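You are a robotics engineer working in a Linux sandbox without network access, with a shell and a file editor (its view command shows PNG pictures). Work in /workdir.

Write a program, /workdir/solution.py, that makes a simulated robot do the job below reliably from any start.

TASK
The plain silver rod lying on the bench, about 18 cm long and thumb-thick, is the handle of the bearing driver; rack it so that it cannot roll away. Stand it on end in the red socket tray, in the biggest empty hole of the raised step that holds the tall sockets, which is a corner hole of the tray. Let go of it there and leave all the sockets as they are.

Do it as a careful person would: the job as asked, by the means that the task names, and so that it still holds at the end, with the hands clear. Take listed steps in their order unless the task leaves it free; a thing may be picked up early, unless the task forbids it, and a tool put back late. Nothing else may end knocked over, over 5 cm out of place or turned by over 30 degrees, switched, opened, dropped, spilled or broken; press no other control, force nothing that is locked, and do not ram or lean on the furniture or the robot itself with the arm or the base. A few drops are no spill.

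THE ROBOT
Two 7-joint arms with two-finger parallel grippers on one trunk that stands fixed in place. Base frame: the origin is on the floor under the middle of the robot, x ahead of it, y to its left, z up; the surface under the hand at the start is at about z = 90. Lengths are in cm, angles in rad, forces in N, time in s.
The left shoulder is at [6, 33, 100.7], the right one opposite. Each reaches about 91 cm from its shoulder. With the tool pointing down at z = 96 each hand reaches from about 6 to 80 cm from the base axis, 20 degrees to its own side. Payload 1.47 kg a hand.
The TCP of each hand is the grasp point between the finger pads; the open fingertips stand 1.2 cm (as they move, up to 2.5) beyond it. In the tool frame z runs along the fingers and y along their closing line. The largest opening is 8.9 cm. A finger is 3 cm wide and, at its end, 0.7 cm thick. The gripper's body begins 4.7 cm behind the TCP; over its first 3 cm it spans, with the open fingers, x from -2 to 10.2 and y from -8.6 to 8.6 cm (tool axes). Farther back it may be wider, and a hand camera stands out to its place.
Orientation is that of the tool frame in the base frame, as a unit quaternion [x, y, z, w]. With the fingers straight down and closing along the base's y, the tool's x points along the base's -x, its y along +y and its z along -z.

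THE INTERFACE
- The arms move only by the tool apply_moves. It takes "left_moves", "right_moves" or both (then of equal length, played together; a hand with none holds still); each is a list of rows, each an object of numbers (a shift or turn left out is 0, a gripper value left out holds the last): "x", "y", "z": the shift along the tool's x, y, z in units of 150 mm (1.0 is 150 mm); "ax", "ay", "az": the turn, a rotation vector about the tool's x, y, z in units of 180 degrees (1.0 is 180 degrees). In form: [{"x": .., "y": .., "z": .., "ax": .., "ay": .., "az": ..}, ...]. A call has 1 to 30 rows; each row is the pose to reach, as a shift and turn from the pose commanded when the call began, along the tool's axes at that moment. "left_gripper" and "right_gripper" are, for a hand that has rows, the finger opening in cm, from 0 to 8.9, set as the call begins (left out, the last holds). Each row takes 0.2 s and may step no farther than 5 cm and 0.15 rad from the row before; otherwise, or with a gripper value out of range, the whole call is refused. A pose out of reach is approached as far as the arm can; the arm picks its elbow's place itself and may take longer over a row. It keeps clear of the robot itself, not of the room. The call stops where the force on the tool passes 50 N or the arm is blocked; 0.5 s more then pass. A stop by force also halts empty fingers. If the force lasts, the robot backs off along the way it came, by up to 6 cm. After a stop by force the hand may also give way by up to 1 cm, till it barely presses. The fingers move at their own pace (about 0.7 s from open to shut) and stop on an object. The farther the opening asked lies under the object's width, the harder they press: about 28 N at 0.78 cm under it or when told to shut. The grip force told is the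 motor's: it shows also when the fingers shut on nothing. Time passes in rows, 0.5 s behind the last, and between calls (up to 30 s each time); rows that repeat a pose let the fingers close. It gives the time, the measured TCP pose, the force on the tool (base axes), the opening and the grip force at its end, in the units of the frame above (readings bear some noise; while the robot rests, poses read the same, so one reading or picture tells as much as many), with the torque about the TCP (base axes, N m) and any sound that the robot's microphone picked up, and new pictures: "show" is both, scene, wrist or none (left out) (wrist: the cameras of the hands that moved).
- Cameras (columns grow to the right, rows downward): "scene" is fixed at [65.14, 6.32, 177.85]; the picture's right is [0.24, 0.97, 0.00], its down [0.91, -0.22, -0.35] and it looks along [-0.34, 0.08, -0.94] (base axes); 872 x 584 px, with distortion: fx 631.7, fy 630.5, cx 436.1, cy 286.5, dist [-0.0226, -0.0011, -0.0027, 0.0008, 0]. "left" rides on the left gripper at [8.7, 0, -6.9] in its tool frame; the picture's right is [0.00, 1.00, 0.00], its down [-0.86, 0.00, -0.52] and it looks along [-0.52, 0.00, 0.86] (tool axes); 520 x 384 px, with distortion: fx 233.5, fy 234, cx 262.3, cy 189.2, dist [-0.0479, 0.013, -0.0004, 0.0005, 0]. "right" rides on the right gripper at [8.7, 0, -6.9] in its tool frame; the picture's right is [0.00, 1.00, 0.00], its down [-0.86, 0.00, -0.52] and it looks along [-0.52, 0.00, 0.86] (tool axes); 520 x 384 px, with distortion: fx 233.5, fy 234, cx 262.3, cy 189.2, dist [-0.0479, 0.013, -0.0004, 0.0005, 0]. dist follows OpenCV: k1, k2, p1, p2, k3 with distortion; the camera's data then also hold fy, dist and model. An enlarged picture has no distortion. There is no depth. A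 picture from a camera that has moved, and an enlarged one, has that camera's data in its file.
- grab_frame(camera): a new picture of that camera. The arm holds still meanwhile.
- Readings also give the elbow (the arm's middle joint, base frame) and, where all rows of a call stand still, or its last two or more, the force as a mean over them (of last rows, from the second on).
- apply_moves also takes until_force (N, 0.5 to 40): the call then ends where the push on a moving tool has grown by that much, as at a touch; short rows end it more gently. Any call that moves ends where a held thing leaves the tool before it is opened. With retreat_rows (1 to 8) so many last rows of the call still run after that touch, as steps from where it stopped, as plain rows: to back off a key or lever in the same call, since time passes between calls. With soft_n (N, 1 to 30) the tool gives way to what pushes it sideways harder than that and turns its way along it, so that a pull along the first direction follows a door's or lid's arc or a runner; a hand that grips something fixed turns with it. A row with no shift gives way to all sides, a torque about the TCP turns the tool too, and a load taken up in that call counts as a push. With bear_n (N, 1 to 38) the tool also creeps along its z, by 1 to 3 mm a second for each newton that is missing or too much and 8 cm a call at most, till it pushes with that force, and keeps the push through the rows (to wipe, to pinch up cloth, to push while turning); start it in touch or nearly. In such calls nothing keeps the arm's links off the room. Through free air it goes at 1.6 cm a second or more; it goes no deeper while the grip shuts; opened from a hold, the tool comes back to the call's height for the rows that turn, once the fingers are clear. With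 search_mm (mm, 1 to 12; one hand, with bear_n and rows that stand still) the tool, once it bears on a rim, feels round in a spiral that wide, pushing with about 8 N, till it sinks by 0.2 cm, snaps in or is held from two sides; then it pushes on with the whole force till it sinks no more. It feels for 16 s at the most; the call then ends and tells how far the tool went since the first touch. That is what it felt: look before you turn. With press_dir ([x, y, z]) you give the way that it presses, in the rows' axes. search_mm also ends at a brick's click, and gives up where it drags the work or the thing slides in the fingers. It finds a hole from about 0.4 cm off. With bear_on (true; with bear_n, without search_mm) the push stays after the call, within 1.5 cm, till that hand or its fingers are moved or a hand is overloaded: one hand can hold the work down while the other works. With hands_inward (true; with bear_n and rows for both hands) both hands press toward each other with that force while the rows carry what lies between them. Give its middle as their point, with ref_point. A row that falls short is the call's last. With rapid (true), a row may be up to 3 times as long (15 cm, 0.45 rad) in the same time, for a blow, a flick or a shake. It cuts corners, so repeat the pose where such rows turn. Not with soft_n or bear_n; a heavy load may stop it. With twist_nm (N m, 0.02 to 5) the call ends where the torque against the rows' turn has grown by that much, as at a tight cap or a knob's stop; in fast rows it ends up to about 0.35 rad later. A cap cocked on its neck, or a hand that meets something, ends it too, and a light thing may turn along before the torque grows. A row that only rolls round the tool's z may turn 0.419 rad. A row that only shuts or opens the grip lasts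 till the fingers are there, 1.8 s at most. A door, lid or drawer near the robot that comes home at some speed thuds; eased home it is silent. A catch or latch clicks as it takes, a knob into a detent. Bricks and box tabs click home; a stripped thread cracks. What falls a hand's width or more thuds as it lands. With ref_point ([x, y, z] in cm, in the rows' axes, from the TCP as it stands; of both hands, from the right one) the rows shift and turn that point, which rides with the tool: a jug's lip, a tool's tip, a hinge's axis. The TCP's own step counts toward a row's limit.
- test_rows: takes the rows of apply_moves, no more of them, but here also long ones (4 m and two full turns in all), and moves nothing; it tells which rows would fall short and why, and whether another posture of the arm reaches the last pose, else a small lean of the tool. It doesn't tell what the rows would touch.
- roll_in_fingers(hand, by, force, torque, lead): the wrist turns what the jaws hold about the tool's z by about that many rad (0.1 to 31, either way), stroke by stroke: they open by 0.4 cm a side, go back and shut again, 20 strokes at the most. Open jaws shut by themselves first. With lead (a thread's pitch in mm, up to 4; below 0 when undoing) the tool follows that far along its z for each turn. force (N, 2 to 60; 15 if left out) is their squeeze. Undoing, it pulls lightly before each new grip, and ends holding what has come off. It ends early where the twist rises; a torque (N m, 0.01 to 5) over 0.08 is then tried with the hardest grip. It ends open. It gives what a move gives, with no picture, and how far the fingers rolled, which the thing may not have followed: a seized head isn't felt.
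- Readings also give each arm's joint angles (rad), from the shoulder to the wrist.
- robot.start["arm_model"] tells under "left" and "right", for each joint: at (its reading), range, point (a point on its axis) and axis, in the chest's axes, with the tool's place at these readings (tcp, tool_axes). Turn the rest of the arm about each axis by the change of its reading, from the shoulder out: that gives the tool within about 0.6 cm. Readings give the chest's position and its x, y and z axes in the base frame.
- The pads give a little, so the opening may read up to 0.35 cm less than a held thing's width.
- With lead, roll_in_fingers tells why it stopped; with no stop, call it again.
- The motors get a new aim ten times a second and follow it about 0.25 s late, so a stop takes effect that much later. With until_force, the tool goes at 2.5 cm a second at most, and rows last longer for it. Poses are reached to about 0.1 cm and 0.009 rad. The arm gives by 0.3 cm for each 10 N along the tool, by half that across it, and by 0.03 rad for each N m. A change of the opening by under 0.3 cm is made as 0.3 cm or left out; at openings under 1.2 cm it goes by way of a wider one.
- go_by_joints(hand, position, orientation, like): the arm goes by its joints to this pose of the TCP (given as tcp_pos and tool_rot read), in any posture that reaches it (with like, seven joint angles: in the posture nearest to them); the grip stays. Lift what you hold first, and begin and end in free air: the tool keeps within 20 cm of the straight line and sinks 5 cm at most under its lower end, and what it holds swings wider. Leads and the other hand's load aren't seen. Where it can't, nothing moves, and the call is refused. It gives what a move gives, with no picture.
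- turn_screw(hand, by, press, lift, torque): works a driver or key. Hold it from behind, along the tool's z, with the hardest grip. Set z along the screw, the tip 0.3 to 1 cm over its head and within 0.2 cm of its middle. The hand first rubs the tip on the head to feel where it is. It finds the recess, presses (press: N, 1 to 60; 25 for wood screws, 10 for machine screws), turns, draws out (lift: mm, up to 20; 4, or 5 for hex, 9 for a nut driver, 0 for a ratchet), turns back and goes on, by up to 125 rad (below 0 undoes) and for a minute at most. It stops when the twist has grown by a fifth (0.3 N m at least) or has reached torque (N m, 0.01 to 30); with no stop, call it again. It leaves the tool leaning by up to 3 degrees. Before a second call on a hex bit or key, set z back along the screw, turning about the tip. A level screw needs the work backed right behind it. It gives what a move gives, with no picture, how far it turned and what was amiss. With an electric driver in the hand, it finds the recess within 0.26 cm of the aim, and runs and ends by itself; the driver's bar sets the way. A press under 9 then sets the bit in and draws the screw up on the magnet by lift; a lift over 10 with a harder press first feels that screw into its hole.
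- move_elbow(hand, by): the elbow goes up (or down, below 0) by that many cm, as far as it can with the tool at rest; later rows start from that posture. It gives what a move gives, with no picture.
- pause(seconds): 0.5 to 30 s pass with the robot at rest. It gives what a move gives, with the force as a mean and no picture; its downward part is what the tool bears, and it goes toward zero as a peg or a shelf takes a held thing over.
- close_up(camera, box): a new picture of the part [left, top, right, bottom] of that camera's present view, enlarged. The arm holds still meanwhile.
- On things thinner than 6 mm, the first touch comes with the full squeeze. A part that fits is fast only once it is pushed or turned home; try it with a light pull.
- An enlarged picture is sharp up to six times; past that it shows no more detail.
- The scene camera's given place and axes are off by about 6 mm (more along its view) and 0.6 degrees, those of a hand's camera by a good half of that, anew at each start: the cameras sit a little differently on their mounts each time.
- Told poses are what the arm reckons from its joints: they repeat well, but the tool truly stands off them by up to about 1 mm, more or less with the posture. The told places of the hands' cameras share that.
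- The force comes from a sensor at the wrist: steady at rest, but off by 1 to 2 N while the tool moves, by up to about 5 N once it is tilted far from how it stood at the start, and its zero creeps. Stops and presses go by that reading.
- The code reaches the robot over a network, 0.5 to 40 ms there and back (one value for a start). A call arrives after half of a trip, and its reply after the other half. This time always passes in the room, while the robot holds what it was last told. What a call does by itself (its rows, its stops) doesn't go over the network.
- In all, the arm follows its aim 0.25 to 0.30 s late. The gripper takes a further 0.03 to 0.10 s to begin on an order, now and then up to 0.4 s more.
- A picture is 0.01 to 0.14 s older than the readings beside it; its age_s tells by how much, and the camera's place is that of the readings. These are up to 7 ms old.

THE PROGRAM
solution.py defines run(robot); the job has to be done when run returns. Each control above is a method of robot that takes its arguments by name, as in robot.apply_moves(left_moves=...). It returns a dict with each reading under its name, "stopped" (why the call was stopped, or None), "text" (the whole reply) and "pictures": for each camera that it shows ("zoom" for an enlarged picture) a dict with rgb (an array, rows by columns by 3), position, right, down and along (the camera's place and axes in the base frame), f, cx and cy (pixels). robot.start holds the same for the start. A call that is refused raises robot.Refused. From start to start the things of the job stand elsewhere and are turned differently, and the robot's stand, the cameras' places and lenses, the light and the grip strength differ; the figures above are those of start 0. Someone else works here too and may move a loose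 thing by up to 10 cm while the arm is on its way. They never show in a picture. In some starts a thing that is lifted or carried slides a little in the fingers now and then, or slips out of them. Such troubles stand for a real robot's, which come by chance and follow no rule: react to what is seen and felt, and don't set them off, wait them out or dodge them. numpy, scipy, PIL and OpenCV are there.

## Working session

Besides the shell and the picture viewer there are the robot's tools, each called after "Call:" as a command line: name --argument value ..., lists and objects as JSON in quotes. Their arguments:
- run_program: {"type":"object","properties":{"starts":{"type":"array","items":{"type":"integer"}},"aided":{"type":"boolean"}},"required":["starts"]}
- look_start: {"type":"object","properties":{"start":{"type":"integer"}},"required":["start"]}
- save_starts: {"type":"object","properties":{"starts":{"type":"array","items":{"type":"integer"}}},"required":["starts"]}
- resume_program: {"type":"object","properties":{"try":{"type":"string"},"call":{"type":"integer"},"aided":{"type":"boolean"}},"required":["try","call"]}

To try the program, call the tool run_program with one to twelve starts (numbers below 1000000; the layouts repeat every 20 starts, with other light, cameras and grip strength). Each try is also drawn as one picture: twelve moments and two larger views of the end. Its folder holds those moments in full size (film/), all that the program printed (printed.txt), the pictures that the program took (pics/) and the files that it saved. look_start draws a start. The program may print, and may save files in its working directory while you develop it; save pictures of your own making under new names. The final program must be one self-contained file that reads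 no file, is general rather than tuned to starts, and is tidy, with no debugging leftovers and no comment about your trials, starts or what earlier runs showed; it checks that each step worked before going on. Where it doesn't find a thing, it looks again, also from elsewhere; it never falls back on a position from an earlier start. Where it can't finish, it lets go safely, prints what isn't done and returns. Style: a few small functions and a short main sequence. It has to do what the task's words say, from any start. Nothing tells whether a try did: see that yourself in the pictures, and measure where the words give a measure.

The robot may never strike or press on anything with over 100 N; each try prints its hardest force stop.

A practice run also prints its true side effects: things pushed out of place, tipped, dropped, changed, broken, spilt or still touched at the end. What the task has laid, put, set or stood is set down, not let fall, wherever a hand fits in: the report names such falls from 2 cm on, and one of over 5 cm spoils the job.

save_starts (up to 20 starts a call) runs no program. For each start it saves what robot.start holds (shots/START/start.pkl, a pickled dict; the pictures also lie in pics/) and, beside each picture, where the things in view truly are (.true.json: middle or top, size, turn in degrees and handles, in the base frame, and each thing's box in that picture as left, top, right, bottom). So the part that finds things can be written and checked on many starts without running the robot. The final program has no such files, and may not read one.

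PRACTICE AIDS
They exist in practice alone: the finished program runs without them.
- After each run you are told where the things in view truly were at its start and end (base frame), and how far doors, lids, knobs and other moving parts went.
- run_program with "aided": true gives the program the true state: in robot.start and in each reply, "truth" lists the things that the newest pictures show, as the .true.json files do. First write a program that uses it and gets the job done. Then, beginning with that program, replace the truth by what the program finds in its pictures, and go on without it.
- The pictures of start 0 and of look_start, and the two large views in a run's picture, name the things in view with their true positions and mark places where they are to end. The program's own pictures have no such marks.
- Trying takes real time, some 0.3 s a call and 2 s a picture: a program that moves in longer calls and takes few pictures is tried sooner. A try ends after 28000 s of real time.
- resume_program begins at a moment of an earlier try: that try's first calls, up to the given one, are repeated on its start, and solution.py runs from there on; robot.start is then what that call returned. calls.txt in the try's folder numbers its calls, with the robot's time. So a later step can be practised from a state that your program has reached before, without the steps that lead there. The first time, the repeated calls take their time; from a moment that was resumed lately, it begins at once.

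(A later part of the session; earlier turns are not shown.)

View /workdir/runs/028_start111/film.png

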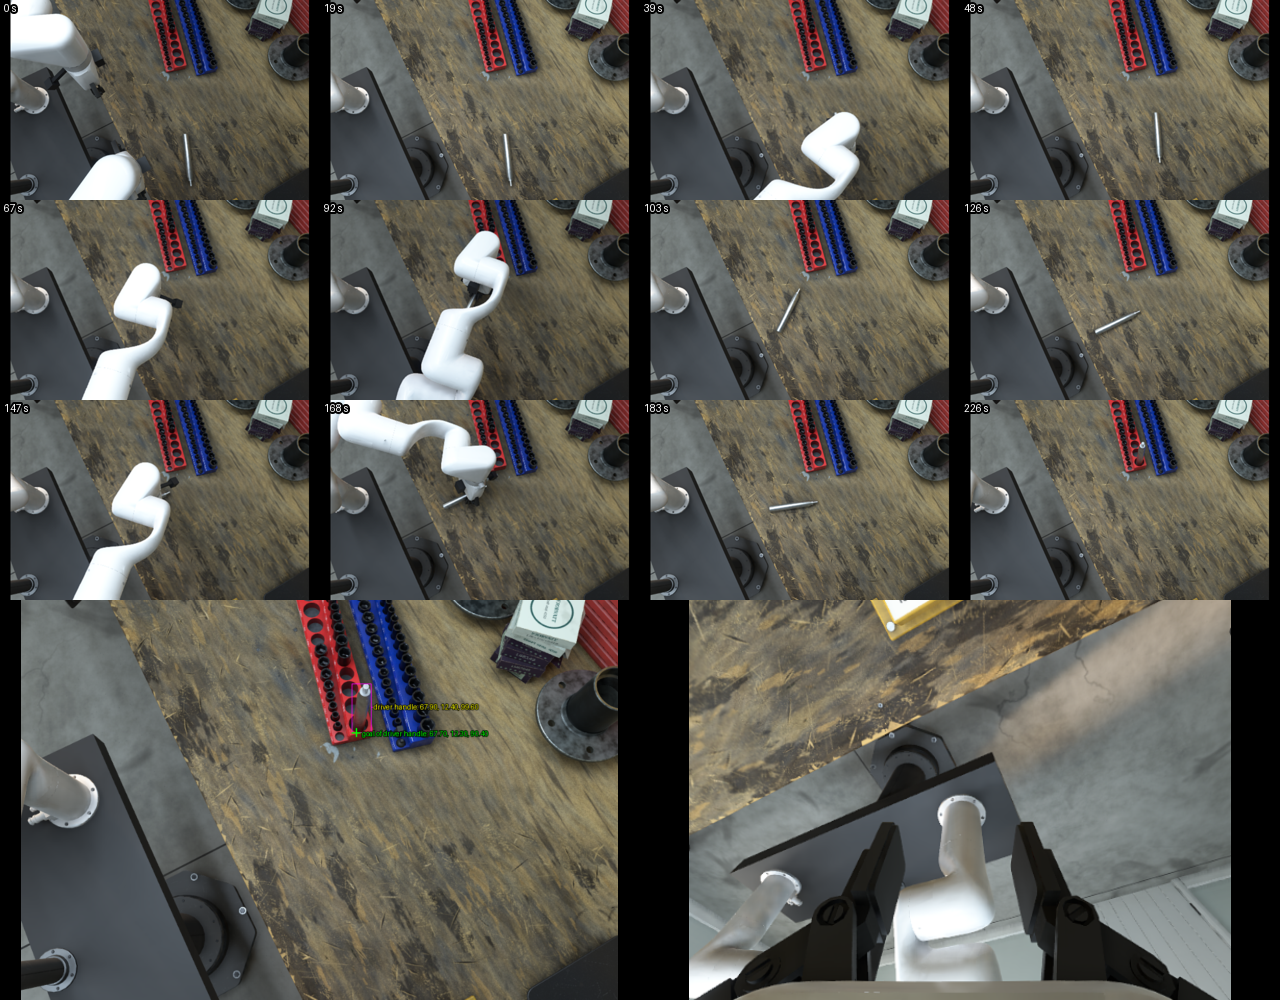

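View /workdir/runs/028_start114/film.png

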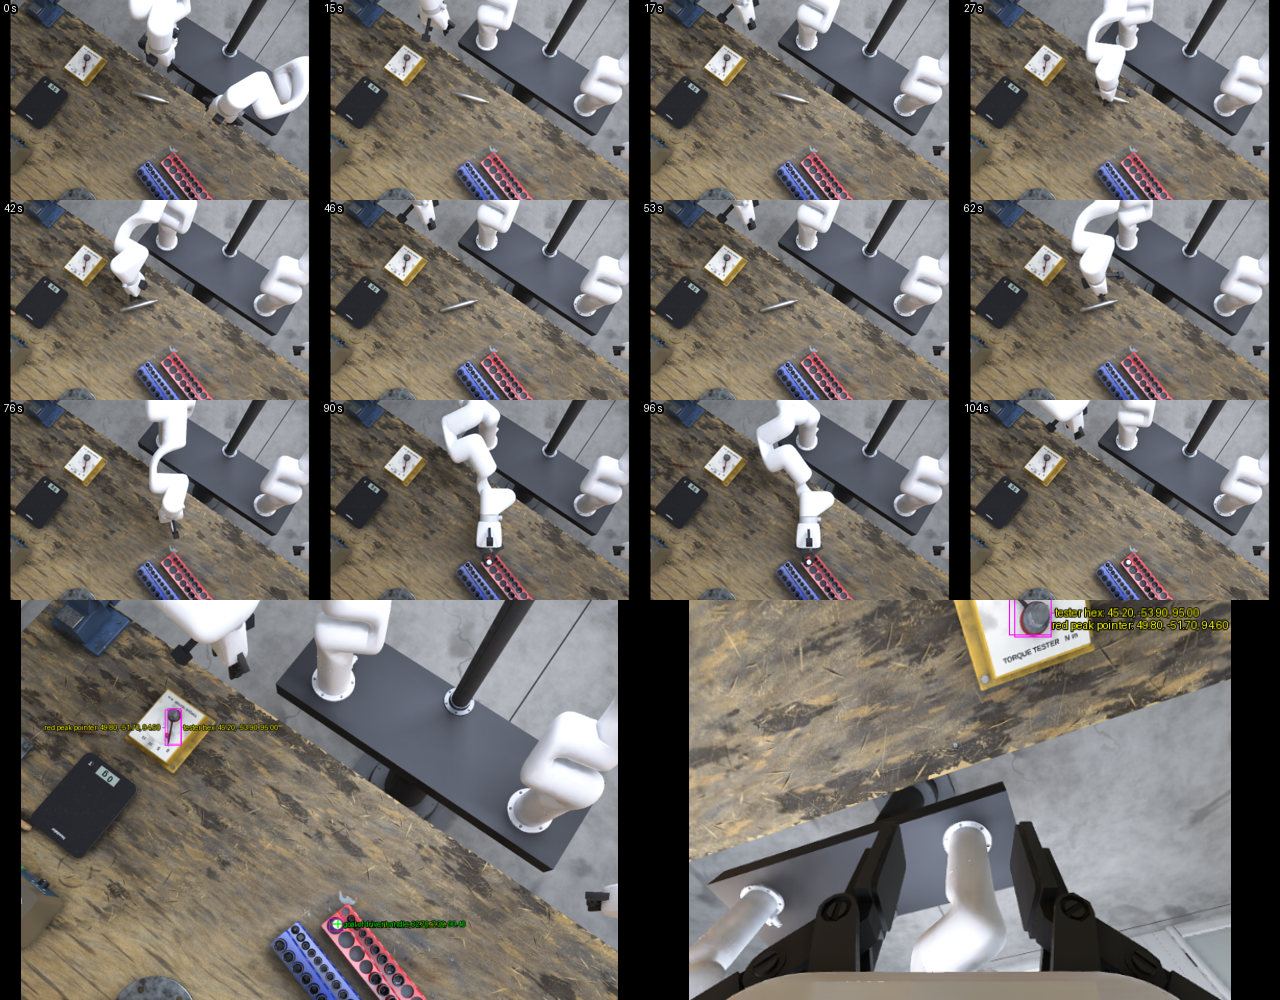

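Call:
run_program --starts '[220,321,422,523,624,725,826,927,1028,1129,1230,1331]'

```text
start 220: the program ran to its end; ended at 108 s after 55 calls; force stops 0; side effects: none; picture: runs/029_start220/film.png
truly, at the start (base frame, cm): driver handle middle [35.1, 4.8, 91.2], turned -106.0 degrees; red tray back row 1 hole top [62.7, 12.3, 90.4], turned -105.0 degrees; short socket middle [62.5, 25.0, 91.8], turned -109.0 degrees; short socket middle [63.3, 27.6, 91.8], turned -105.0 degrees; short socket middle [61.8, 22.6, 91.8], turned -35.0 degrees; short socket middle [64.1, 30.4, 91.8], turned -103.0 degrees; short socket middle [61.0, 20.5, 91.7], turned -139.0 degrees; short socket middle [60.4, 18.4, 91.7], turned -107.0 degrees; short socket middle [59.9, 16.4, 91.7], turned -131.0 degrees; deep socket middle [66.9, 25.8, 93.5], turned -85.0 degrees; socket tray middle [65.4, 28.2, 91.9], turned -105.0 degrees; deep socket middle [67.8, 28.5, 93.5], turned -113.0 degrees; deep socket middle [68.7, 31.2, 93.5], turned -83.0 degrees; short socket middle [59.3, 14.4, 91.7], turned -111.0 degrees; deep socket middle [69.4, 33.6, 93.5], turned 65.0 degrees; deep socket middle [70.2, 35.8, 93.5], turned 25.0 degrees
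truly, at the end (base frame, cm): driver handle middle [62.7, 12.3, 99.6], turned -43.0 degrees; red tray back row 1 hole top [62.7, 12.3, 90.4], turned -105.0 degrees; tester hex middle [45.3, -48.9, 95.0], turned to 0.0 degrees (shut 0.0, open 60.0); red peak pointer middle [49.8, -46.7, 94.6], turned to 0.0 degrees (shut 0.0, open 62.0)
truly, parts that move: tester hex turns from 0 (shut) to 60 (open) degrees: 0 at the start, 0 to 0 on the way, 0 at the end; red peak pointer turns from 0 (shut) to 62 (open) degrees: 0 at the start, 0 to 0 on the way, 0 at the end
Setback: the rod is no longer where it was seen.
Done: the rod stands in the corner hole of the red tray.

start 321: the program ran to its end; ended at 109 s after 56 calls; force stops 0; side effects: none; picture: runs/029_start321/film.png
truly, at the start (base frame, cm): driver handle middle [53.0, 3.6, 91.2], turned 105.0 degrees; red tray back row 1 hole top [72.7, 2.3, 90.4], turned -105.0 degrees; short socket middle [70.4, 8.4, 91.7], turned -107.0 degrees; short socket middle [69.9, 6.4, 91.7], turned -131.0 degrees; short socket middle [71.0, 10.5, 91.7], turned -139.0 degrees; short socket middle [69.3, 4.4, 91.7], turned -111.0 degrees; short socket middle [71.8, 12.6, 91.8], turned -35.0 degrees; short socket middle [72.5, 15.0, 91.8], turned -109.0 degrees
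truly, at the end (base frame, cm): driver handle middle [72.8, 2.3, 99.6], turned -17.0 degrees
truly, parts that move: tester hex turns from 0 (shut) to 60 (open) degrees: 0 at the start, 0 to 0 on the way, 0 at the end; red peak pointer turns from 0 (shut) to 62 (open) degrees: 0 at the start, 0 to 0 on the way, 0 at the end
Setback: the rod is no longer where it was seen.
Done: the rod stands in the corner hole of the red tray.

start 422: the program ran to its end; ended at 248 s after 144 calls; force stops 0; side effects: none; picture: runs/029_start422/film.png
truly, at the start (base frame, cm): driver handle middle [48.1, -19.7, 91.2], turned 115.0 degrees; red tray back row 1 hole top [67.7, 2.3, 90.4], turned -105.0 degrees; short socket middle [64.3, 4.4, 91.7], turned -111.0 degrees; short socket middle [64.9, 6.4, 91.7], turned -131.0 degrees; short socket middle [65.4, 8.4, 91.7], turned -107.0 degrees; short socket middle [66.0, 10.5, 91.7], turned -139.0 degrees; short socket middle [66.8, 12.6, 91.8], turned -35.0 degrees; short socket middle [67.5, 15.0, 91.8], turned -109.0 degrees; short socket middle [68.3, 17.6, 91.8], turned -105.0 degrees; short socket middle [69.1, 20.4, 91.8], turned -103.0 degrees; deep socket middle [71.9, 15.8, 93.5], turned -85.0 degrees; socket tray middle [70.4, 18.2, 91.9], turned -105.0 degrees; deep socket middle [72.8, 18.5, 93.5], turned -113.0 degrees; large drive adapter middle [74.3, -2.5, 92.2], turned -62.0 degrees; deep socket middle [73.7, 21.2, 93.5], turned -83.0 degrees; small drive adapter middle [73.7, -4.5, 91.7], turned -64.0 degrees
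truly, at the end (base frame, cm): driver handle middle [67.7, 2.3, 99.6], turned -17.0 degrees; red tray back row 1 hole top [67.7, 2.3, 90.4], turned -105.0 degrees; tester hex middle [50.2, -58.9, 95.0], turned to 0.0 degrees (shut 0.0, open 60.0); red peak pointer middle [54.8, -56.7, 94.6], turned to 0.0 degrees (shut 0.0, open 62.0)
truly, parts that move: tester hex turns from 0 (shut) to 60 (open) degrees: 0 at the start, 0 to 0 on the way, 0 at the end; red peak pointer turns from 0 (shut) to 62 (open) degrees: 0 at the start, 0 to 0 on the way, 0 at the end
Setback: stopped in row 8 (right hand): the held thing left the tool; the commanded pose is now the measured one.
Setback: stopped in row 13 (right hand): the held thing left the tool; the commanded pose is now the measured one.
Setback: stopped in row 9 (right hand): the held thing left the tool; the commanded pose is now the measured one.
Setback: stopped in row 7 (right hand): the held thing left the tool; the commanded pose is now the measured one.
Setback: the rod sits badly in the fingers.
Done: the rod stands in the corner hole of the red tray.

start 523: the program ran to its end; ended at 156 s after 93 calls; force stops 0; side effects: none; picture: runs/029_start523/film.png
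truly, at the start (base frame, cm): driver handle middle [53.4, 9.4, 91.2], turned 124.0 degrees; red tray back row 1 hole top [67.7, 7.3, 90.4], turned -105.0 degrees; short socket middle [64.9, 11.4, 91.7], turned -131.0 degrees; short socket middle [64.3, 9.4, 91.7], turned -111.0 degrees; short socket middle [65.4, 13.4, 91.7], turned -107.0 degrees; short socket middle [66.0, 15.5, 91.7], turned -139.0 degrees; short socket middle [66.8, 17.6, 91.8], turned -35.0 degrees; short socket middle [67.5, 20.0, 91.8], turned -109.0 degrees; short socket middle [68.3, 22.6, 91.8], turned -105.0 degrees; short socket middle [69.1, 25.4, 91.8], turned -103.0 degrees; deep socket middle [71.9, 20.8, 93.5], turned -85.0 degrees; socket tray middle [70.4, 23.2, 91.9], turned -105.0 degrees
truly, at the end (base frame, cm): driver handle middle [67.7, 7.3, 99.6], turned -62.0 degrees; red tray back row 1 hole top [67.7, 7.3, 90.4], turned -105.0 degrees
truly, parts that move: tester hex turns from 0 (shut) to 60 (open) degrees: 0 at the start, 0 to 0 on the way, 0 at the end; red peak pointer turns from 0 (shut) to 62 (open) degrees: 0 at the start, 0 to 0 on the way, 0 at the end
Setback: stopped in row 7 (left hand): the held thing left the tool; the commanded pose is now the measured one.
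Setback: stopped in row 5 (left hand): the held thing left the tool; the commanded pose is now the measured one.
Setback: stopped in row 11 (left hand): the held thing left the tool; the commanded pose is now the measured one.
Done: the rod stands in the corner hole of the red tray.

start 624: the program ran to its end; ended at 78 s after 36 calls; force stops 0; side effects: none; picture: runs/029_start624/film.png
truly, at the start (base frame, cm): driver handle middle [61.6, -38.0, 91.2], turned 124.0 degrees; red tray back row 1 hole top [72.7, 2.3, 90.4], turned -105.0 degrees; tester hex middle [55.2, -58.9, 95.0], turned to 0.0 degrees (shut 0.0, open 60.0); vice screw bar middle [34.0, -96.0, 94.6], turned to 0.0 degrees (shut 0.0, open 200.0); vice jaw middle [41.0, -96.0, 97.0], slid to 0.0 (shut 0.0, open 8.0); red peak pointer middle [59.8, -56.7, 94.6], turned to 0.0 degrees (shut 0.0, open 62.0); short socket middle [69.3, 4.4, 91.7], turned -111.0 degrees; short socket middle [69.9, 6.4, 91.7], turned -131.0 degrees; short socket middle [70.4, 8.4, 91.7], turned -107.0 degrees; short socket middle [71.0, 10.5, 91.7], turned -139.0 degrees; short socket middle [71.8, 12.6, 91.8], turned -35.0 degrees; short socket middle [72.5, 15.0, 91.8], turned -109.0 degrees; short socket middle [73.3, 17.6, 91.8], turned -105.0 degrees
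truly, at the end (base frame, cm): driver handle middle [72.7, 2.3, 99.6], turned -21.0 degrees; red tray back row 1 hole top [72.7, 2.3, 90.4], turned -105.0 degrees; tester hex middle [55.2, -58.9, 95.0], turned to 0.0 degrees (shut 0.0, open 60.0); red peak pointer middle [59.8, -56.7, 94.6], turned to 0.0 degrees (shut 0.0, open 62.0)
truly, parts that move: tester hex turns from 0 (shut) to 60 (open) degrees: 0 at the start, 0 to 0 on the way, 0 at the end; vice screw bar turns from 0 (shut) to 200 (open) degrees: 0 at the start, 0 to 0 on the way, 0 at the end; vice jaw slides from 0 (shut) to 80 (open) mm: 0 at the start, 0 to 0 on the way, 0 at the end; red peak pointer turns from 0 (shut) to 62 (open) degrees: 0 at the start, 0 to 0 on the way, 0 at the end; parts scale tare button slides from 0 (shut) to 2 (open) mm: -0 at the start, -0 to -0 on the way, -0 at the end
Done: the rod stands in the corner hole of the red tray.

start 725: the program ran to its end; ended at 150 s after 89 calls; force stops 0; side effects: none; picture: runs/029_start725/film.png
truly, at the start (base frame, cm): driver handle middle [45.1, -4.5, 91.2], turned -87.0 degrees; red tray back row 1 hole top [67.7, 12.3, 90.4], turned -105.0 degrees; short socket middle [64.3, 14.4, 91.7], turned -111.0 degrees; short socket middle [64.9, 16.4, 91.7], turned -131.0 degrees; short socket middle [65.4, 18.4, 91.7], turned -107.0 degrees; short socket middle [66.0, 20.5, 91.7], turned -139.0 degrees; short socket middle [66.8, 22.6, 91.8], turned -35.0 degrees; short socket middle [67.5, 25.0, 91.8], turned -109.0 degrees; short socket middle [68.3, 27.6, 91.8], turned -105.0 degrees; short socket middle [69.1, 30.4, 91.8], turned -103.0 degrees; deep socket middle [71.9, 25.8, 93.5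], turned -85.0 degrees
truly, at the end (base frame, cm): driver handle middle [67.9, 12.1, 99.6], turned -19.0 degrees; red tray back row 1 hole top [67.7, 12.3, 90.4], turned -105.0 degrees; tester hex middle [50.3, -48.8, 95.0], turned to 0.0 degrees (shut 0.0, open 60.0); red peak pointer middle [54.8, -46.7, 94.6], turned to 0.0 degrees (shut 0.0, open 62.0)
truly, parts that move: tester hex turns from 0 (shut) to 60 (open) degrees: 0 at the start, 0 to 0 on the way, 0 at the end; red peak pointer turns from 0 (shut) to 62 (open) degrees: 0 at the start, 0 to 0 on the way, 0 at the end
Setback: stopped in row 16 (right hand): the held thing left the tool; the commanded pose is now the measured one.
Setback: stopped in row 4 (left hand): the held thing left the tool; the commanded pose is now the measured one.
Setback: stopped in row 5 (left hand): the held thing left the tool; the commanded pose is now the measured one.
Done: the rod stands in the corner hole of the red tray.

start 826: the program ran to its end; ended at 289 s after 199 calls; force stops 0; side effects: none; picture: runs/029_start826/film.png
truly, at the start (base frame, cm): driver handle middle [56.1, -14.4, 91.2], turned 67.0 degrees; red tray back row 1 hole top [72.7, 2.3, 90.4], turned -105.0 degrees; short socket middle [69.3, 4.4, 91.7], turned -111.0 degrees; short socket middle [69.9, 6.4, 91.7], turned -131.0 degrees; short socket middle [70.4, 8.4, 91.7], turned -107.0 degrees; short socket middle [71.0, 10.5, 91.7], turned -139.0 degrees; short socket middle [71.8, 12.6, 91.8], turned -35.0 degrees
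truly, at the end (base frame, cm): driver handle middle [72.7, 2.4, 99.6], turned -30.0 degrees; red tray back row 1 hole top [72.7, 2.3, 90.4], turned -105.0 degrees; tester hex middle [55.2, -58.9, 95.0], turned to 0.0 degrees (shut 0.0, open 60.0); red peak pointer middle [59.8, -56.7, 94.6], turned to 0.0 degrees (shut 0.0, open 62.0)
truly, parts that move: tester hex turns from 0 (shut) to 60 (open) degrees: 0 at the start, 0 to 0 on the way, 0 at the end; red peak pointer turns from 0 (shut) to 62 (open) degrees: 0 at the start, 0 to 0 on the way, 0 at the end
Setback: the rod is no longer where it was seen.
Setback: stopped in row 7 (right hand): the held thing left the tool; the commanded pose is now the measured one.
Setback: stopped in row 5 (right hand): the held thing left the tool; the commanded pose is now the measured one.
Setback: stopped in row 9 (right hand): the held thing left the tool; the commanded pose is now the measured one.
Setback: stopped in row 5 (right hand): the held thing left the tool; the commanded pose is now the measured one.
Setback: the rod cannot be stood up from this grip.
Setback: stopped in row 9 (right hand): the held thing left the tool; the commanded pose is now the measured one.
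Done: the rod stands in the corner hole of the red tray.

start 927: the program ran to its end; ended at 64 s after 34 calls; force stops 0; side effects: none; picture: runs/029_start927/film.png
truly, at the start (base frame, cm): driver handle middle [49.5, 6.8, 91.2], turned 39.0 degrees; red tray back row 1 hole top [67.7, 7.3, 90.4], turned -105.0 degrees; short socket middle [65.4, 13.4, 91.7], turned -107.0 degrees; short socket middle [64.9, 11.4, 91.7], turned -131.0 degrees; short socket middle [64.3, 9.4, 91.7], turned -111.0 degrees; short socket middle [66.0, 15.5, 91.7], turned -139.0 degrees; short socket middle [66.8, 17.6, 91.8], turned -35.0 degrees; short socket middle [67.5, 20.0, 91.8], turned -109.0 degrees; short socket middle [68.3, 22.6, 91.8], turned -105.0 degrees; short socket middle [69.1, 25.4, 91.8], turned -103.0 degrees
truly, at the end (base frame, cm): driver handle middle [67.7, 7.3, 99.6], turned -19.0 degrees; red tray back row 1 hole top [67.7, 7.3, 90.4], turned -105.0 degrees
truly, parts that move: tester hex turns from 0 (shut) to 60 (open) degrees: 0 at the start, 0 to 0 on the way, 0 at the end; red peak pointer turns from 0 (shut) to 62 (open) degrees: 0 at the start, 0 to 0 on the way, 0 at the end
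Done: the rod stands in the corner hole of the red tray.

start 1028: the program ran to its end; ended at 108 s after 55 calls; force stops 0; side effects: none; picture: runs/029_start1028/film.png
truly, at the start (base frame, cm): driver handle middle [36.0, 3.7, 91.2], turned 4.0 degrees; red tray back row 1 hole top [62.7, 7.3, 90.4], turned -105.0 degrees; short socket middle [60.4, 13.4, 91.7], turned -107.0 degrees; short socket middle [59.9, 11.4, 91.7], turned -131.0 degrees; short socket middle [61.0, 15.5, 91.7], turned -139.0 degrees; short socket middle [59.3, 9.4, 91.7], turned -111.0 degrees; short socket middle [61.8, 17.6, 91.8], turned -35.0 degrees; short socket middle [62.5, 20.0, 91.8], turned -109.0 degrees; short socket middle [63.3, 22.6, 91.8], turned -105.0 degrees; short socket middle [64.1, 25.4, 91.8], turned -103.0 degrees; deep socket middle [66.9, 20.8, 93.5], turned -85.0 degrees; socket tray middle [65.4, 23.2, 91.9], turned -105.0 degrees; small drive adapter middle [68.7, 0.5, 91.7], turned -64.0 degrees; deep socket middle [67.8, 23.5, 93.5], turned -113.0 degrees; large drive adapter middle [69.3, 2.6, 92.2], turned -62.0 degrees; deep socket middle [68.6, 26.2, 93.5], turned -83.0 degrees
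truly, at the end (base frame, cm): driver handle middle [62.8, 7.2, 99.6], turned 7.0 degrees; red tray back row 1 hole top [62.7, 7.3, 90.4], turned -105.0 degrees; tester hex middle [45.3, -53.8, 95.0], turned to 0.0 degrees (shut 0.0, open 60.0); red peak pointer middle [49.8, -51.7, 94.6], turned to 0.0 degrees (shut 0.0, open 62.0)
truly, parts that move: tester hex turns from 0 (shut) to 60 (open) degrees: 0 at the start, 0 to 0 on the way, 0 at the end; red peak pointer turns from 0 (shut) to 62 (open) degrees: 0 at the start, 0 to 0 on the way, 0 at the end
Setback: the rod is no longer where it was seen.
Done: the rod stands in the corner hole of the red tray.

start 1129: the program ran to its end; ended at 63 s after 35 calls; force stops 0; side effects: none; picture: runs/029_start1129/film.png
truly, at the start (base frame, cm): driver handle middle [57.8, -27.2, 91.2], turned 18.0 degrees; red tray back row 1 hole top [67.7, 2.3, 90.4], turned -105.0 degrees; short socket middle [64.3, 4.4, 91.7], turned -111.0 degrees; short socket middle [64.9, 6.4, 91.7], turned -131.0 degrees; short socket middle [65.4, 8.4, 91.7], turned -107.0 degrees; short socket middle [66.0, 10.5, 91.7], turned -139.0 degrees; short socket middle [66.8, 12.6, 91.8], turned -35.0 degrees; short socket middle [67.5, 15.0, 91.8], turned -109.0 degrees; tester hex middle [50.2, -58.9, 95.0], turned to 0.0 degrees (shut 0.0, open 60.0); short socket middle [68.3, 17.6, 91.8], turned -105.0 degrees
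truly, at the end (base frame, cm): driver handle middle [67.8, 2.3, 99.6], turned -17.0 degrees; red tray back row 1 hole top [67.7, 2.3, 90.4], turned -105.0 degrees; tester hex middle [50.2, -58.9, 95.0], turned to 0.0 degrees (shut 0.0, open 60.0); red peak pointer middle [54.8, -56.7, 94.6], turned to 0.0 degrees (shut 0.0, open 62.0)
truly, parts that move: tester hex turns from 0 (shut) to 60 (open) degrees: 0 at the start, 0 to 0 on the way, 0 at the end; red peak pointer turns from 0 (shut) to 62 (open) degrees: 0 at the start, 0 to 0 on the way, 0 at the end
Done: the rod stands in the corner hole of the red tray.

start 1230: the program ran to its end; ended at 72 s after 36 calls; force stops 0; side effects: none; picture: runs/029_start1230/film.png
truly, at the start (base frame, cm): driver handle middle [46.5, -22.8, 91.2], turned -5.0 degrees; red tray back row 1 hole top [72.7, 7.3, 90.4], turned -105.0 degrees; short socket middle [69.3, 9.4, 91.7], turned -111.0 degrees; short socket middle [69.9, 11.4, 91.7], turned -131.0 degrees; short socket middle [70.4, 13.4, 91.7], turned -107.0 degrees; short socket middle [71.0, 15.5, 91.7], turned -139.0 degrees; short socket middle [71.8, 17.6, 91.8], turned -35.0 degrees; short socket middle [72.5, 20.0, 91.8], turned -109.0 degrees; short socket middle [73.3, 22.6, 91.8], turned -105.0 degrees; tester hex middle [55.2, -53.9, 95.0], turned to 0.0 degrees (shut 0.0, open 60.0)
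truly, at the end (base frame, cm): driver handle middle [72.8, 7.2, 99.6], turned -17.0 degrees; red tray back row 1 hole top [72.7, 7.3, 90.4], turned -105.0 degrees; tester hex middle [55.2, -53.9, 95.0], turned to 0.0 degrees (shut 0.0, open 60.0); red peak pointer middle [59.8, -51.7, 94.6], turned to 0.0 degrees (shut 0.0, open 62.0)
truly, parts that move: tester hex turns from 0 (shut) to 60 (open) degrees: 0 at the start, 0 to 0 on the way, 0 at the end; red peak pointer turns from 0 (shut) to 62 (open) degrees: 0 at the start, 0 to 0 on the way, 0 at the end
Done: the rod stands in the corner hole of the red tray.

start 1331: the program ran to its end; ended at 108 s after 60 calls; force stops 0; side effects: none; picture: runs/029_start1331/film.png
truly, at the start (base frame, cm): driver handle middle [52.8, -21.5, 91.2], turned -113.0 degrees; red tray back row 1 hole top [67.7, 12.3, 90.4], turned -105.0 degrees; short socket middle [64.3, 14.4, 91.7], turned -111.0 degrees; short socket middle [64.9, 16.4, 91.7], turned -131.0 degrees; short socket middle [65.4, 18.4, 91.7], turned -107.0 degrees; tester hex middle [50.3, -48.9, 95.0], turned to 0.0 degrees (shut 0.0, open 60.0); short socket middle [66.0, 20.5, 91.7], turned -139.0 degrees; red peak pointer middle [54.8, -46.7, 94.6], turned to 0.0 degrees (shut 0.0, open 62.0); short socket middle [66.8, 22.6, 91.8], turned -35.0 degrees; short socket middle [67.5, 25.0, 91.8], turned -109.0 degrees; short socket middle [68.3, 27.6, 91.8], turned -105.0 degrees; short socket middle [69.1, 30.4, 91.8], turned -103.0 degrees; deep socket middle [71.9, 25.8, 93.5], turned -85.0 degrees; socket tray middle [70.4, 28.2, 91.9], turned -105.0 degrees
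truly, at the end (base frame, cm): driver handle middle [67.7, 12.4, 99.6], turned -21.0 degrees; red tray back row 1 hole top [67.7, 12.3, 90.4], turned -105.0 degrees; tester hex middle [50.3, -48.9, 95.0], turned to 0.0 degrees (shut 0.0, open 60.0); red peak pointer middle [54.8, -46.7, 94.6], turned to 0.0 degrees (shut 0.0, open 62.0)
truly, parts that move: tester hex turns from 0 (shut) to 60 (open) degrees: 0 at the start, 0 to 0 on the way, 0 at the end; red peak pointer turns from 0 (shut) to 62 (open) degrees: 0 at the start, 0 to 0 on the way, 0 at the end; parts scale tare button slides from 0 (shut) to 2 (open) mm: -0 at the start, -0 to -0 on the way, -0 at the end
Setback: stopped in row 5 (right hand): the held thing left the tool; the commanded pose is now the measured one.
Done: the rod stands in the corner hole of the red tray.
```

Call:
run_program --starts '[2012,3113,4214,5315,6416,7517,8618,9719,10804,20905,31002,41109]'

```text
start 2012: the program ran to its end; ended at 557 s after 413 calls; force stops 0; side effects: none; picture: runs/030_start2012/film.png
truly, at the start (base frame, cm): driver handle middle [41.9, 7.3, 91.2], turned 99.0 degrees; red tray back row 1 hole top [72.7, 7.3, 90.4], turned -105.0 degrees
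truly, at the end (base frame, cm): driver handle middle [67.6, -7.5, 99.2], turned -78.0 degrees; red tray back row 1 hole top [72.7, 7.3, 90.4], turned -105.0 degrees
truly, parts that move: tester hex turns from 0 (shut) to 60 (open) degrees: 0 at the start, 0 to 0 on the way, 0 at the end; red peak pointer turns from 0 (shut) to 62 (open) degrees: 0 at the start, 0 to 0 on the way, 0 at the end
Setback: the rod is no longer where it was seen.
Setback: stopped in row 16 (left hand): the held thing left the tool; the commanded pose is now the measured one.
Setback: stopped in row 9 (right hand): the held thing left the tool; the commanded pose is now the measured one.
Setback: the rod sits badly in the fingers.
Setback: the rod sits badly in the fingers.
Setback: the rod is not to be seen.
Setback: the rod is not to be seen.
Setback: the rod is not to be seen.
Setback: the rod is not to be seen.
Setback: the rod is not to be seen.
Setback: the rod is not to be seen.
Setback: the rod is not to be seen.
Setback: the rod is not to be seen.
Setback: the rod is not to be seen.
Setback: the rod is not to be seen.
Setback: the rod is not to be seen.
Setback: the rod is not to be seen.
Setback: the rod is not to be seen.
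Setback: the rod is not to be seen.
Setback: the rod is not to be seen.
Not done: the rod has not been stood in the red tray.

start 3113: the program ran to its end; ended at 101 s after 54 calls; force stops 0; side effects: none; picture: runs/030_start3113/film.png
truly, at the start (base frame, cm): driver handle middle [51.6, -15.6, 91.2], turned -158.0 degrees; red tray back row 1 hole top [67.7, 2.3, 90.4], turned -105.0 degrees; short socket middle [64.3, 4.4, 91.7], turned -111.0 degrees; short socket middle [64.9, 6.4, 91.7], turned -131.0 degrees; short socket middle [65.4, 8.4, 91.7], turned -107.0 degrees; short socket middle [66.0, 10.5, 91.7], turned -139.0 degrees; short socket middle [66.8, 12.6, 91.8], turned -35.0 degrees; short socket middle [67.5, 15.0, 91.8], turned -109.0 degrees; short socket middle [68.3, 17.6, 91.8], turned -105.0 degrees; short socket middle [69.1, 20.4, 91.8], turned -103.0 degrees; deep socket middle [71.9, 15.8, 93.5], turned -85.0 degrees; socket tray middle [70.4, 18.2, 91.9], turned -105.0 degrees; deep socket middle [72.8, 18.5, 93.5], turned -113.0 degrees; deep socket middle [73.7, 21.2, 93.5], turned -83.0 degrees; deep socket middle [74.4, 23.6, 93.5], turned 65.0 degrees
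truly, at the end (base frame, cm): driver handle middle [67.7, 2.3, 99.6], turned 4.0 degrees; red tray back row 1 hole top [67.7, 2.3, 90.4], turned -105.0 degrees; tester hex middle [50.2, -58.9, 95.0], turned to 0.0 degrees (shut 0.0, open 60.0); red peak pointer middle [54.8, -56.7, 94.6], turned to 0.0 degrees (shut 0.0, open 62.0)
truly, parts that move: tester hex turns from 0 (shut) to 60 (open) degrees: 0 at the start, 0 to 0 on the way, 0 at the end; red peak pointer turns from 0 (shut) to 62 (open) degrees: 0 at the start, 0 to 0 on the way, 0 at the end
Setback: the rod is no longer where it was seen.
Done: the rod stands in the corner hole of the red tray.

start 4214: the program ran to its end; ended at 79 s after 45 calls; force stops 0; side effects: none; picture: runs/030_start4214/film.png
truly, at the start (base frame, cm): driver handle middle [42.4, -17.3, 91.2], turned 110.0 degrees; red tray back row 1 hole top [62.7, 7.3, 90.4], turned -105.0 degrees; red peak pointer middle [49.8, -51.7, 94.6], turned to 0.0 degrees (shut 0.0, open 62.0); tester hex middle [45.2, -53.9, 95.0], turned to 0.0 degrees (shut 0.0, open 60.0); short socket middle [59.3, 9.4, 91.7], turned -111.0 degrees; short socket middle [59.9, 11.4, 91.7], turned -131.0 degrees; short socket middle [60.4, 13.4, 91.7], turned -107.0 degrees; short socket middle [61.0, 15.5, 91.7], turned -139.0 degrees; short socket middle [61.8, 17.6, 91.8], turned -35.0 degrees; short socket middle [62.5, 20.0, 91.8], turned -109.0 degrees; short socket middle [63.3, 22.6, 91.8], turned -105.0 degrees; deep socket middle [66.9, 20.8, 93.5], turned -85.0 degrees; short socket middle [64.1, 25.4, 91.8], turned -103.0 degrees; socket tray middle [65.4, 23.2, 91.9], turned -105.0 degrees; deep socket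 middle [67.8, 23.5, 93.5], turned -113.0 degrees; deep socket middle [68.7, 26.2, 93.5], turned -83.0 degrees
truly, at the end (base frame, cm): driver handle middle [62.6, 7.4, 99.6], turned 4.0 degrees; red tray back row 1 hole top [62.7, 7.3, 90.4], turned -105.0 degrees; tester hex middle [45.2, -53.9, 95.0], turned to 0.0 degrees (shut 0.0, open 60.0); red peak pointer middle [49.8, -51.7, 94.6], turned to 0.0 degrees (shut 0.0, open 62.0)
truly, parts that move: red peak pointer turns from 0 (shut) to 62 (open) degrees: 0 at the start, 0 to 0 on the way, 0 at the end; tester hex turns from 0 (shut) to 60 (open) degrees: 0 at the start, 0 to 0 on the way, 0 at the end
Done: the rod stands in the corner hole of the red tray.

start 5315: the program ran to its end; ended at 119 s after 71 calls; force stops 0; side effects: none; picture: runs/030_start5315/film.png
truly, at the start (base frame, cm): driver handle middle [55.1, -22.9, 91.2], turned -42.0 degrees; red tray back row 1 hole top [67.7, 2.3, 90.4], turned -105.0 degrees; short socket middle [64.3, 4.4, 91.7], turned -111.0 degrees; short socket middle [64.9, 6.4, 91.7], turned -131.0 degrees; short socket middle [65.4, 8.4, 91.7], turned -107.0 degrees; short socket middle [66.0, 10.5, 91.7], turned -139.0 degrees; short socket middle [66.8, 12.6, 91.8], turned -35.0 degrees; short socket middle [67.5, 15.0, 91.8], turned -109.0 degrees; short socket middle [68.3, 17.6, 91.8], turned -105.0 degrees; short socket middle [69.1, 20.4, 91.8], turned -103.0 degrees; deep socket middle [71.9, 15.8, 93.5], turned -85.0 degrees; socket tray middle [70.4, 18.2, 91.9], turned -105.0 degrees; deep socket middle [72.8, 18.5, 93.5], turned -113.0 degrees; deep socket middle [73.7, 21.2, 93.5], turned -83.0 degrees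; large drive adapter middle [74.3, -2.5, 92.2], turned -62.0 degrees; deep socket middle [74.4, 23.6, 93.5], turned 65.0 degrees
truly, at the end (base frame, cm): driver handle middle [67.7, 2.2, 99.6], turned -55.0 degrees; red tray back row 1 hole top [67.7, 2.3, 90.4], turned -105.0 degrees; tester hex middle [50.2, -58.9, 95.0], turned to 0.0 degrees (shut 0.0, open 60.0); red peak pointer middle [54.8, -56.7, 94.6], turned to 0.0 degrees (shut 0.0, open 62.0)
truly, parts that move: tester hex turns from 0 (shut) to 60 (open) degrees: 0 at the start, 0 to 0 on the way, 0 at the end; red peak pointer turns from 0 (shut) to 62 (open) degrees: 0 at the start, 0 to 0 on the way, 0 at the end
Setback: the rod sits badly in the fingers.
Done: the rod stands in the corner hole of the red tray.

start 6416: the program ran to its end; ended at 72 s after 37 calls; force stops 0; side effects: none; picture: runs/030_start6416/film.png
truly, at the start (base frame, cm): driver handle middle [35.2, -30.4, 91.2], turned -139.0 degrees; red tray back row 1 hole top [62.7, 7.3, 90.4], turned -105.0 degrees; short socket middle [59.3, 9.4, 91.7], turned -111.0 degrees; short socket middle [59.9, 11.4, 91.7], turned -131.0 degrees; short socket middle [60.4, 13.4, 91.7], turned -107.0 degrees; short socket middle [61.0, 15.5, 91.7], turned -139.0 degrees; short socket middle [61.8, 17.6, 91.8], turned -35.0 degrees; short socket middle [62.5, 20.0, 91.8], turned -109.0 degrees; tester hex middle [45.2, -53.9, 95.0], turned to 0.0 degrees (shut 0.0, open 60.0); short socket middle [63.3, 22.6, 91.8], turned -105.0 degrees; red peak pointer middle [49.8, -51.7, 94.6], turned to 0.0 degrees (shut 0.0, open 62.0); deep socket middle [66.9, 20.8, 93.5], turned -85.0 degrees; large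 drive adapter middle [69.3, 2.5, 92.2], turned -62.0 degrees; small drive adapter middle [68.7, 0.5, 91.7], turned -64.0 degrees; short socket middle [64.1, 25.4, 91.8], turned -103.0 degrees; short socket middle [70.1, 4.5, 91.7], turned -152.0 degrees
truly, at the end (base frame, cm): driver handle middle [62.7, 7.4, 99.6], turned -35.0 degrees; red tray back row 1 hole top [62.7, 7.3, 90.4], turned -105.0 degrees; tester hex middle [45.2, -53.9, 95.0], turned to 0.0 degrees (shut 0.0, open 60.0); red peak pointer middle [49.8, -51.7, 94.6], turned to 0.0 degrees (shut 0.0, open 62.0)
truly, parts that move: tester hex turns from 0 (shut) to 60 (open) degrees: 0 at the start, 0 to 0 on the way, 0 at the end; red peak pointer turns from 0 (shut) to 62 (open) degrees: 0 at the start, 0 to 0 on the way, 0 at the end
Done: the rod stands in the corner hole of the red tray.

start 7517: the program ran to its end; ended at 72 s after 38 calls; force stops 0; side effects: none; picture: runs/030_start7517/film.png
truly, at the start (base frame, cm): driver handle middle [46.4, 15.9, 91.2], turned -131.0 degrees; red tray back row 1 hole top [72.7, 12.3, 90.4], turned -105.0 degrees
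truly, at the end (base frame, cm): driver handle middle [72.7, 12.3, 99.6], turned -17.0 degrees; red tray back row 1 hole top [72.7, 12.3, 90.4], turned -105.0 degrees; tester hex middle [55.3, -48.8, 95.0], turned to 0.0 degrees (shut 0.0, open 60.0); red peak pointer middle [59.8, -46.7, 94.6], turned to 0.0 degrees (shut 0.0, open 62.0)
truly, parts that move: tester hex turns from 0 (shut) to 60 (open) degrees: 0 at the start, 0 to 0 on the way, 0 at the end; red peak pointer turns from 0 (shut) to 62 (open) degrees: 0 at the start, 0 to 0 on the way, 0 at the end
Done: the rod stands in the corner hole of the red tray.

start 8618: the program ran to its end; ended at 62 s after 34 calls; force stops 0; side effects: none; picture: runs/030_start8618/film.png
truly, at the start (base frame, cm): driver handle middle [40.6, -12.2, 91.2], turned 66.0 degrees; red tray back row 1 hole top [67.7, 2.3, 90.4], turned -105.0 degrees; short socket middle [64.3, 4.4, 91.7], turned -111.0 degrees; short socket middle [64.9, 6.4, 91.7], turned -131.0 degrees; short socket middle [65.4, 8.4, 91.7], turned -107.0 degrees; short socket middle [66.0, 10.5, 91.7], turned -139.0 degrees; short socket middle [66.8, 12.6, 91.8], turned -35.0 degrees; short socket middle [67.5, 15.0, 91.8], turned -109.0 degrees; short socket middle [68.3, 17.6, 91.8], turned -105.0 degrees; short socket middle [69.1, 20.4, 91.8], turned -103.0 degrees; deep socket middle [71.9, 15.8, 93.5], turned -85.0 degrees; socket tray middle [70.4, 18.2, 91.9], turned -105.0 degrees; deep socket middle [72.8, 18.5, 93.5], turned -113.0 degrees; deep socket middle [73.7, 21.2, 93.5], turned -83.0 degrees; deep socket middle [74.4, 23.6, 93.5], turned 65.0 degrees; large drive adapter middle [74.3, -2.5, 92.2],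 turned -62.0 degrees
truly, at the end (base frame, cm): driver handle middle [67.7, 2.3, 99.6], turned -17.0 degrees; red tray back row 1 hole top [67.7, 2.3, 90.4], turned -105.0 degrees
truly, parts that move: tester hex turns from 0 (shut) to 60 (open) degrees: 0 at the start, 0 to 0 on the way, 0 at the end; red peak pointer turns from 0 (shut) to 62 (open) degrees: 0 at the start, 0 to 0 on the way, 0 at the end
Done: the rod stands in the corner hole of the red tray.

start 9719: the program ran to its end; ended at 101 s after 55 calls; force stops 0; side effects: none; picture: runs/030_start9719/film.png
truly, at the start (base frame, cm): driver handle middle [50.8, 3.4, 91.2], turned 6.0 degrees; red tray back row 1 hole top [72.7, 7.3, 90.4], turned -105.0 degrees; short socket middle [69.3, 9.4, 91.7], turned -111.0 degrees; short socket middle [69.9, 11.4, 91.7], turned -131.0 degrees; short socket middle [70.4, 13.4, 91.7], turned -107.0 degrees; short socket middle [71.0, 15.5, 91.7], turned -139.0 degrees; short socket middle [71.8, 17.6, 91.8], turned -35.0 degrees; short socket middle [72.5, 20.0, 91.8], turned -109.0 degrees; short socket middle [73.3, 22.6, 91.8], turned -105.0 degrees
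truly, at the end (base frame, cm): driver handle middle [72.6, 7.3, 99.6], turned -17.0 degrees; red tray back row 1 hole top [72.7, 7.3, 90.4], turned -105.0 degrees; tester hex middle [55.2, -53.9, 95.0], turned to 0.0 degrees (shut 0.0, open 60.0); red peak pointer middle [59.8, -51.7, 94.6], turned to 0.0 degrees (shut 0.0, open 62.0)
truly, parts that move: tester hex turns from 0 (shut) to 60 (open) degrees: 0 at the start, 0 to 0 on the way, 0 at the end; red peak pointer turns from 0 (shut) to 62 (open) degrees: 0 at the start, 0 to 0 on the way, 0 at the end
Setback: the rod is no longer where it was seen.
Done: the rod stands in the corner hole of the red tray.

start 10804: the program ran to its end; ended at 171 s after 99 calls; force stops 0; side effects: none; picture: runs/030_start10804/film.png
truly, at the start (base frame, cm): driver handle middle [61.6, -38.0, 91.2], turned 124.0 degrees; red tray back row 1 hole top [72.7, 2.3, 90.4], turned -105.0 degrees; short socket middle [69.3, 4.4, 91.7], turned -111.0 degrees; short socket middle [69.9, 6.4, 91.7], turned -131.0 degrees; short socket middle [70.4, 8.4, 91.7], turned -107.0 degrees; short socket middle [71.0, 10.5, 91.7], turned -139.0 degrees; short socket middle [71.8, 12.6, 91.8], turned -35.0 degrees; tester hex middle [55.2, -58.9, 95.0], turned to 0.0 degrees (shut 0.0, open 60.0); short socket middle [72.5, 15.0, 91.8], turned -109.0 degrees; red peak pointer middle [59.8, -56.7, 94.6], turned to 0.0 degrees (shut 0.0, open 62.0); short socket middle [73.3, 17.6, 91.8], turned -105.0 degrees; short socket middle [74.1, 20.4, 91.8], turned -103.0 degrees; deep socket middle [76.9, 15.8, 93.5], turned -85.0 degrees; socket tray middle [75.4, 18.2, 91.9], turned -105.0 degrees; deep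 socket middle [77.8, 18.5, 93.5], turned -113.0 degrees
truly, at the end (base frame, cm): driver handle middle [72.8, 2.3, 99.6], turned -10.0 degrees; red tray back row 1 hole top [72.7, 2.3, 90.4], turned -105.0 degrees; tester hex middle [55.2, -58.9, 95.0], turned to 0.0 degrees (shut 0.0, open 60.0); red peak pointer middle [59.8, -56.7, 94.6], turned to 0.0 degrees (shut 0.0, open 62.0)
truly, parts that move: tester hex turns from 0 (shut) to 60 (open) degrees: 0 at the start, 0 to 0 on the way, 0 at the end; red peak pointer turns from 0 (shut) to 62 (open) degrees: 0 at the start, 0 to 0 on the way, 0 at the end; parts scale tare button slides from 0 (shut) to 2 (open) mm: -0 at the start, -0 to -0 on the way, -0 at the end
Setback: stopped in row 6 (right hand): the held thing left the tool; the commanded pose is now the measured one.
Setback: the rod sits badly in the fingers.
Done: the rod stands in the corner hole of the red tray.

start 20905: the program ran to its end; ended at 735 s after 493 calls; force stops 0; side effects: none; picture: runs/030_start20905/film.png
truly, at the start (base frame, cm): driver handle middle [45.1, -4.5, 91.2], turned -87.0 degrees; red tray back row 1 hole top [67.7, 12.3, 90.4], turned -105.0 degrees; short socket middle [64.3, 14.4, 91.7], turned -111.0 degrees; short socket middle [64.9, 16.4, 91.7], turned -131.0 degrees; short socket middle [65.4, 18.4, 91.7], turned -107.0 degrees; short socket middle [66.0, 20.5, 91.7], turned -139.0 degrees; short socket middle [66.8, 22.6, 91.8], turned -35.0 degrees; short socket middle [67.5, 25.0, 91.8], turned -109.0 degrees
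truly, at the end (base frame, cm): driver handle middle [52.0, 4.0, 91.2], turned -18.0 degrees; red tray back row 1 hole top [67.7, 12.3, 90.4], turned -105.0 degrees; tester hex middle [50.3, -48.9, 95.0], turned to 0.0 degrees (shut 0.0, open 60.0); red peak pointer middle [54.8, -46.7, 94.6], turned to 0.0 degrees (shut 0.0, open 62.0)
truly, parts that move: tester hex turns from 0 (shut) to 60 (open) degrees: 0 at the start, 0 to 0 on the way, 0 at the end; red peak pointer turns from 0 (shut) to 62 (open) degrees: 0 at the start, 0 to 0 on the way, 0 at the end
Setback: the rod is no longer where it was seen.
Setback: stopped in row 18 (left hand): the held thing left the tool; the commanded pose is now the measured one.
Setback: the hand fell short of its aim.
Setback: stopped in row 5 (left hand): the held thing left the tool; the commanded pose is now the measured one.
Setback: the hand fell short of its aim.
Setback: the hand fell short of its aim.
Setback: stopped in row 6 (left hand): the held thing left the tool; the commanded pose is now the measured one.
Setback: stopped in row 4 (left hand): the held thing left the tool; the commanded pose is now the measured one.
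Setback: stopped in row 5 (left hand): the held thing left the tool; the commanded pose is now the measured one.
Setback: the hand fell short of its aim.
Setback: stopped in row 3 (left hand): the held thing left the tool; the commanded pose is now the measured one.
Setback: the hand fell short of its aim.
Setback: stopped in row 13 (left hand): the held thing left the tool; the commanded pose is now the measured one.
Setback: stopped in row 10 (right hand): the held thing left the tool; the commanded pose is now the measured one.
Setback: the rod sits badly in the fingers.
Setback: the hand fell short of its aim.
Setback: stopped in row 9 (left hand): the held thing left the tool; the commanded pose is now the measured one.
Setback: stopped in row 7 (right hand): the held thing left the tool; the commanded pose is now the measured one.
Setback: the rod sits badly in the fingers.
Setback: stopped in row 4 (left hand): the held thing left the tool; the commanded pose is now the measured one.
Not done: the rod has not been stood in the red tray.

start 31002: the program ran to its end; ended at 829 s after 581 calls; force stops 0; side effects: none; picture: runs/030_start31002/film.png
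truly, at the start (base frame, cm): driver handle middle [48.1, -19.7, 91.2], turned 115.0 degrees; red tray back row 1 hole top [67.7, 2.3, 90.4], turned -105.0 degrees; short socket middle [64.3, 4.4, 91.7], turned -111.0 degrees; short socket middle [64.9, 6.4, 91.7], turned -131.0 degrees; short socket middle [65.4, 8.4, 91.7], turned -107.0 degrees; short socket middle [66.0, 10.5, 91.7], turned -139.0 degrees; short socket middle [66.8, 12.6, 91.8], turned -35.0 degrees; short socket middle [67.5, 15.0, 91.8], turned -109.0 degrees; short socket middle [68.3, 17.6, 91.8], turned -105.0 degrees; short socket middle [69.1, 20.4, 91.8], turned -103.0 degrees; deep socket middle [71.9, 15.8, 93.5], turned -85.0 degrees; socket tray middle [70.4, 18.2, 91.9], turned -105.0 degrees; deep socket middle [72.8, 18.5, 93.5], turned -113.0 degrees; deep socket middle [73.7, 21.2, 93.5], turned -83.0 degrees; deep socket middle [74.4, 23.6, 93.5], turned 65.0 degrees; large drive adapter middle [74.3, -2.5, 92.2], turned -62.0 degrees
truly, at the end (base frame, cm): driver handle middle [63.7, -10.4, 99.2], turned -16.0 degrees; red tray back row 1 hole top [67.7, 2.3, 90.4], turned -105.0 degrees
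truly, parts that move: tester hex turns from 0 (shut) to 60 (open) degrees: 0 at the start, 0 to 0 on the way, 0 at the end; red peak pointer turns from 0 (shut) to 62 (open) degrees: 0 at the start, 0 to 0 on the way, 0 at the end
Setback: stopped in row 7 (right hand): the held thing left the tool; the commanded pose is now the measured one.
Setback: stopped in row 6 (right hand): the held thing left the tool; the commanded pose is now the measured one.
Setback: the rod is no longer where it was seen.
Setback: stopped in row 16 (right hand): the held thing left the tool; the commanded pose is now the measured one.
Setback: stopped in row 5 (right hand): the held thing left the tool; the commanded pose is now the measured one.
Setback: stopped in row 4 (right hand): the held thing left the tool; the commanded pose is now the measured one.
Setback: stopped in row 7 (right hand): the held thing left the tool; the commanded pose is now the measured one.
Setback: stopped in row 22 (right hand): the held thing left the tool; the commanded pose is now the measured one.
Setback: stopped in row 6 (right hand): the held thing left the tool; the commanded pose is now the measured one.
Setback: the rod sits badly in the fingers.
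Setback: the rod is not to be seen.
Setback: the rod is no longer where it was seen.
Setback: the rod is no longer where it was seen.
Setback: the rod is no longer where it was seen.
Setback: the rod is not to be seen.
Setback: the rod is not to be seen.
Setback: the rod is no longer where it was seen.
Setback: the rod is no longer where it was seen.
Setback: the rod is not to be seen.
Setback: the rod is no longer where it was seen.
Not done: the rod has not been stood in the red tray.

start 41109: the program ran to its end; ended at 64 s after 36 calls; force stops 0; side effects: none; picture: runs/030_start41109/film.png
truly, at the start (base frame, cm): driver handle middle [57.8, -27.2, 91.2], turned 18.0 degrees; red tray back row 1 hole top [67.7, 2.3, 90.4], turned -105.0 degrees; short socket middle [64.3, 4.4, 91.7], turned -111.0 degrees; short socket middle [64.9, 6.4, 91.7], turned -131.0 degrees; short socket middle [65.4, 8.4, 91.7], turned -107.0 degrees; short socket middle [66.0, 10.5, 91.7], turned -139.0 degrees; short socket middle [66.8, 12.6, 91.8], turned -35.0 degrees; short socket middle [67.5, 15.0, 91.8], turned -109.0 degrees; short socket middle [68.3, 17.6, 91.8], turned -105.0 degrees; deep socket middle [71.9, 15.8, 93.5], turned -85.0 degrees; short socket middle [69.1, 20.4, 91.8], turned -103.0 degrees; socket tray middle [70.4, 18.2, 91.9], turned -105.0 degrees; deep socket middle [72.8, 18.5, 93.5], turned -113.0 degrees; large drive adapter middle [74.3, -2.5, 92.2], turned -62.0 degrees; deep socket middle [73.7, 21.2, 93.5], turned -83.0 degrees; small drive adapter middle [73.7, -4.5, 91.7], turned -64.0 degrees
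truly, at the end (base frame, cm): driver handle middle [67.9, 2.4, 99.6], turned -17.0 degrees; red tray back row 1 hole top [67.7, 2.3, 90.4], turned -105.0 degrees; tester hex middle [50.2, -58.9, 95.0], turned to 0.0 degrees (shut 0.0, open 60.0); red peak pointer middle [54.8, -56.7, 94.6], turned to 0.0 degrees (shut 0.0, open 62.0)
truly, parts that move: tester hex turns from 0 (shut) to 60 (open) degrees: 0 at the start, 0 to 0 on the way, 0 at the end; red peak pointer turns from 0 (shut) to 62 (open) degrees: 0 at the start, 0 to 0 on the way, 0 at the end
Done: the rod stands in the corner hole of the red tray.
```

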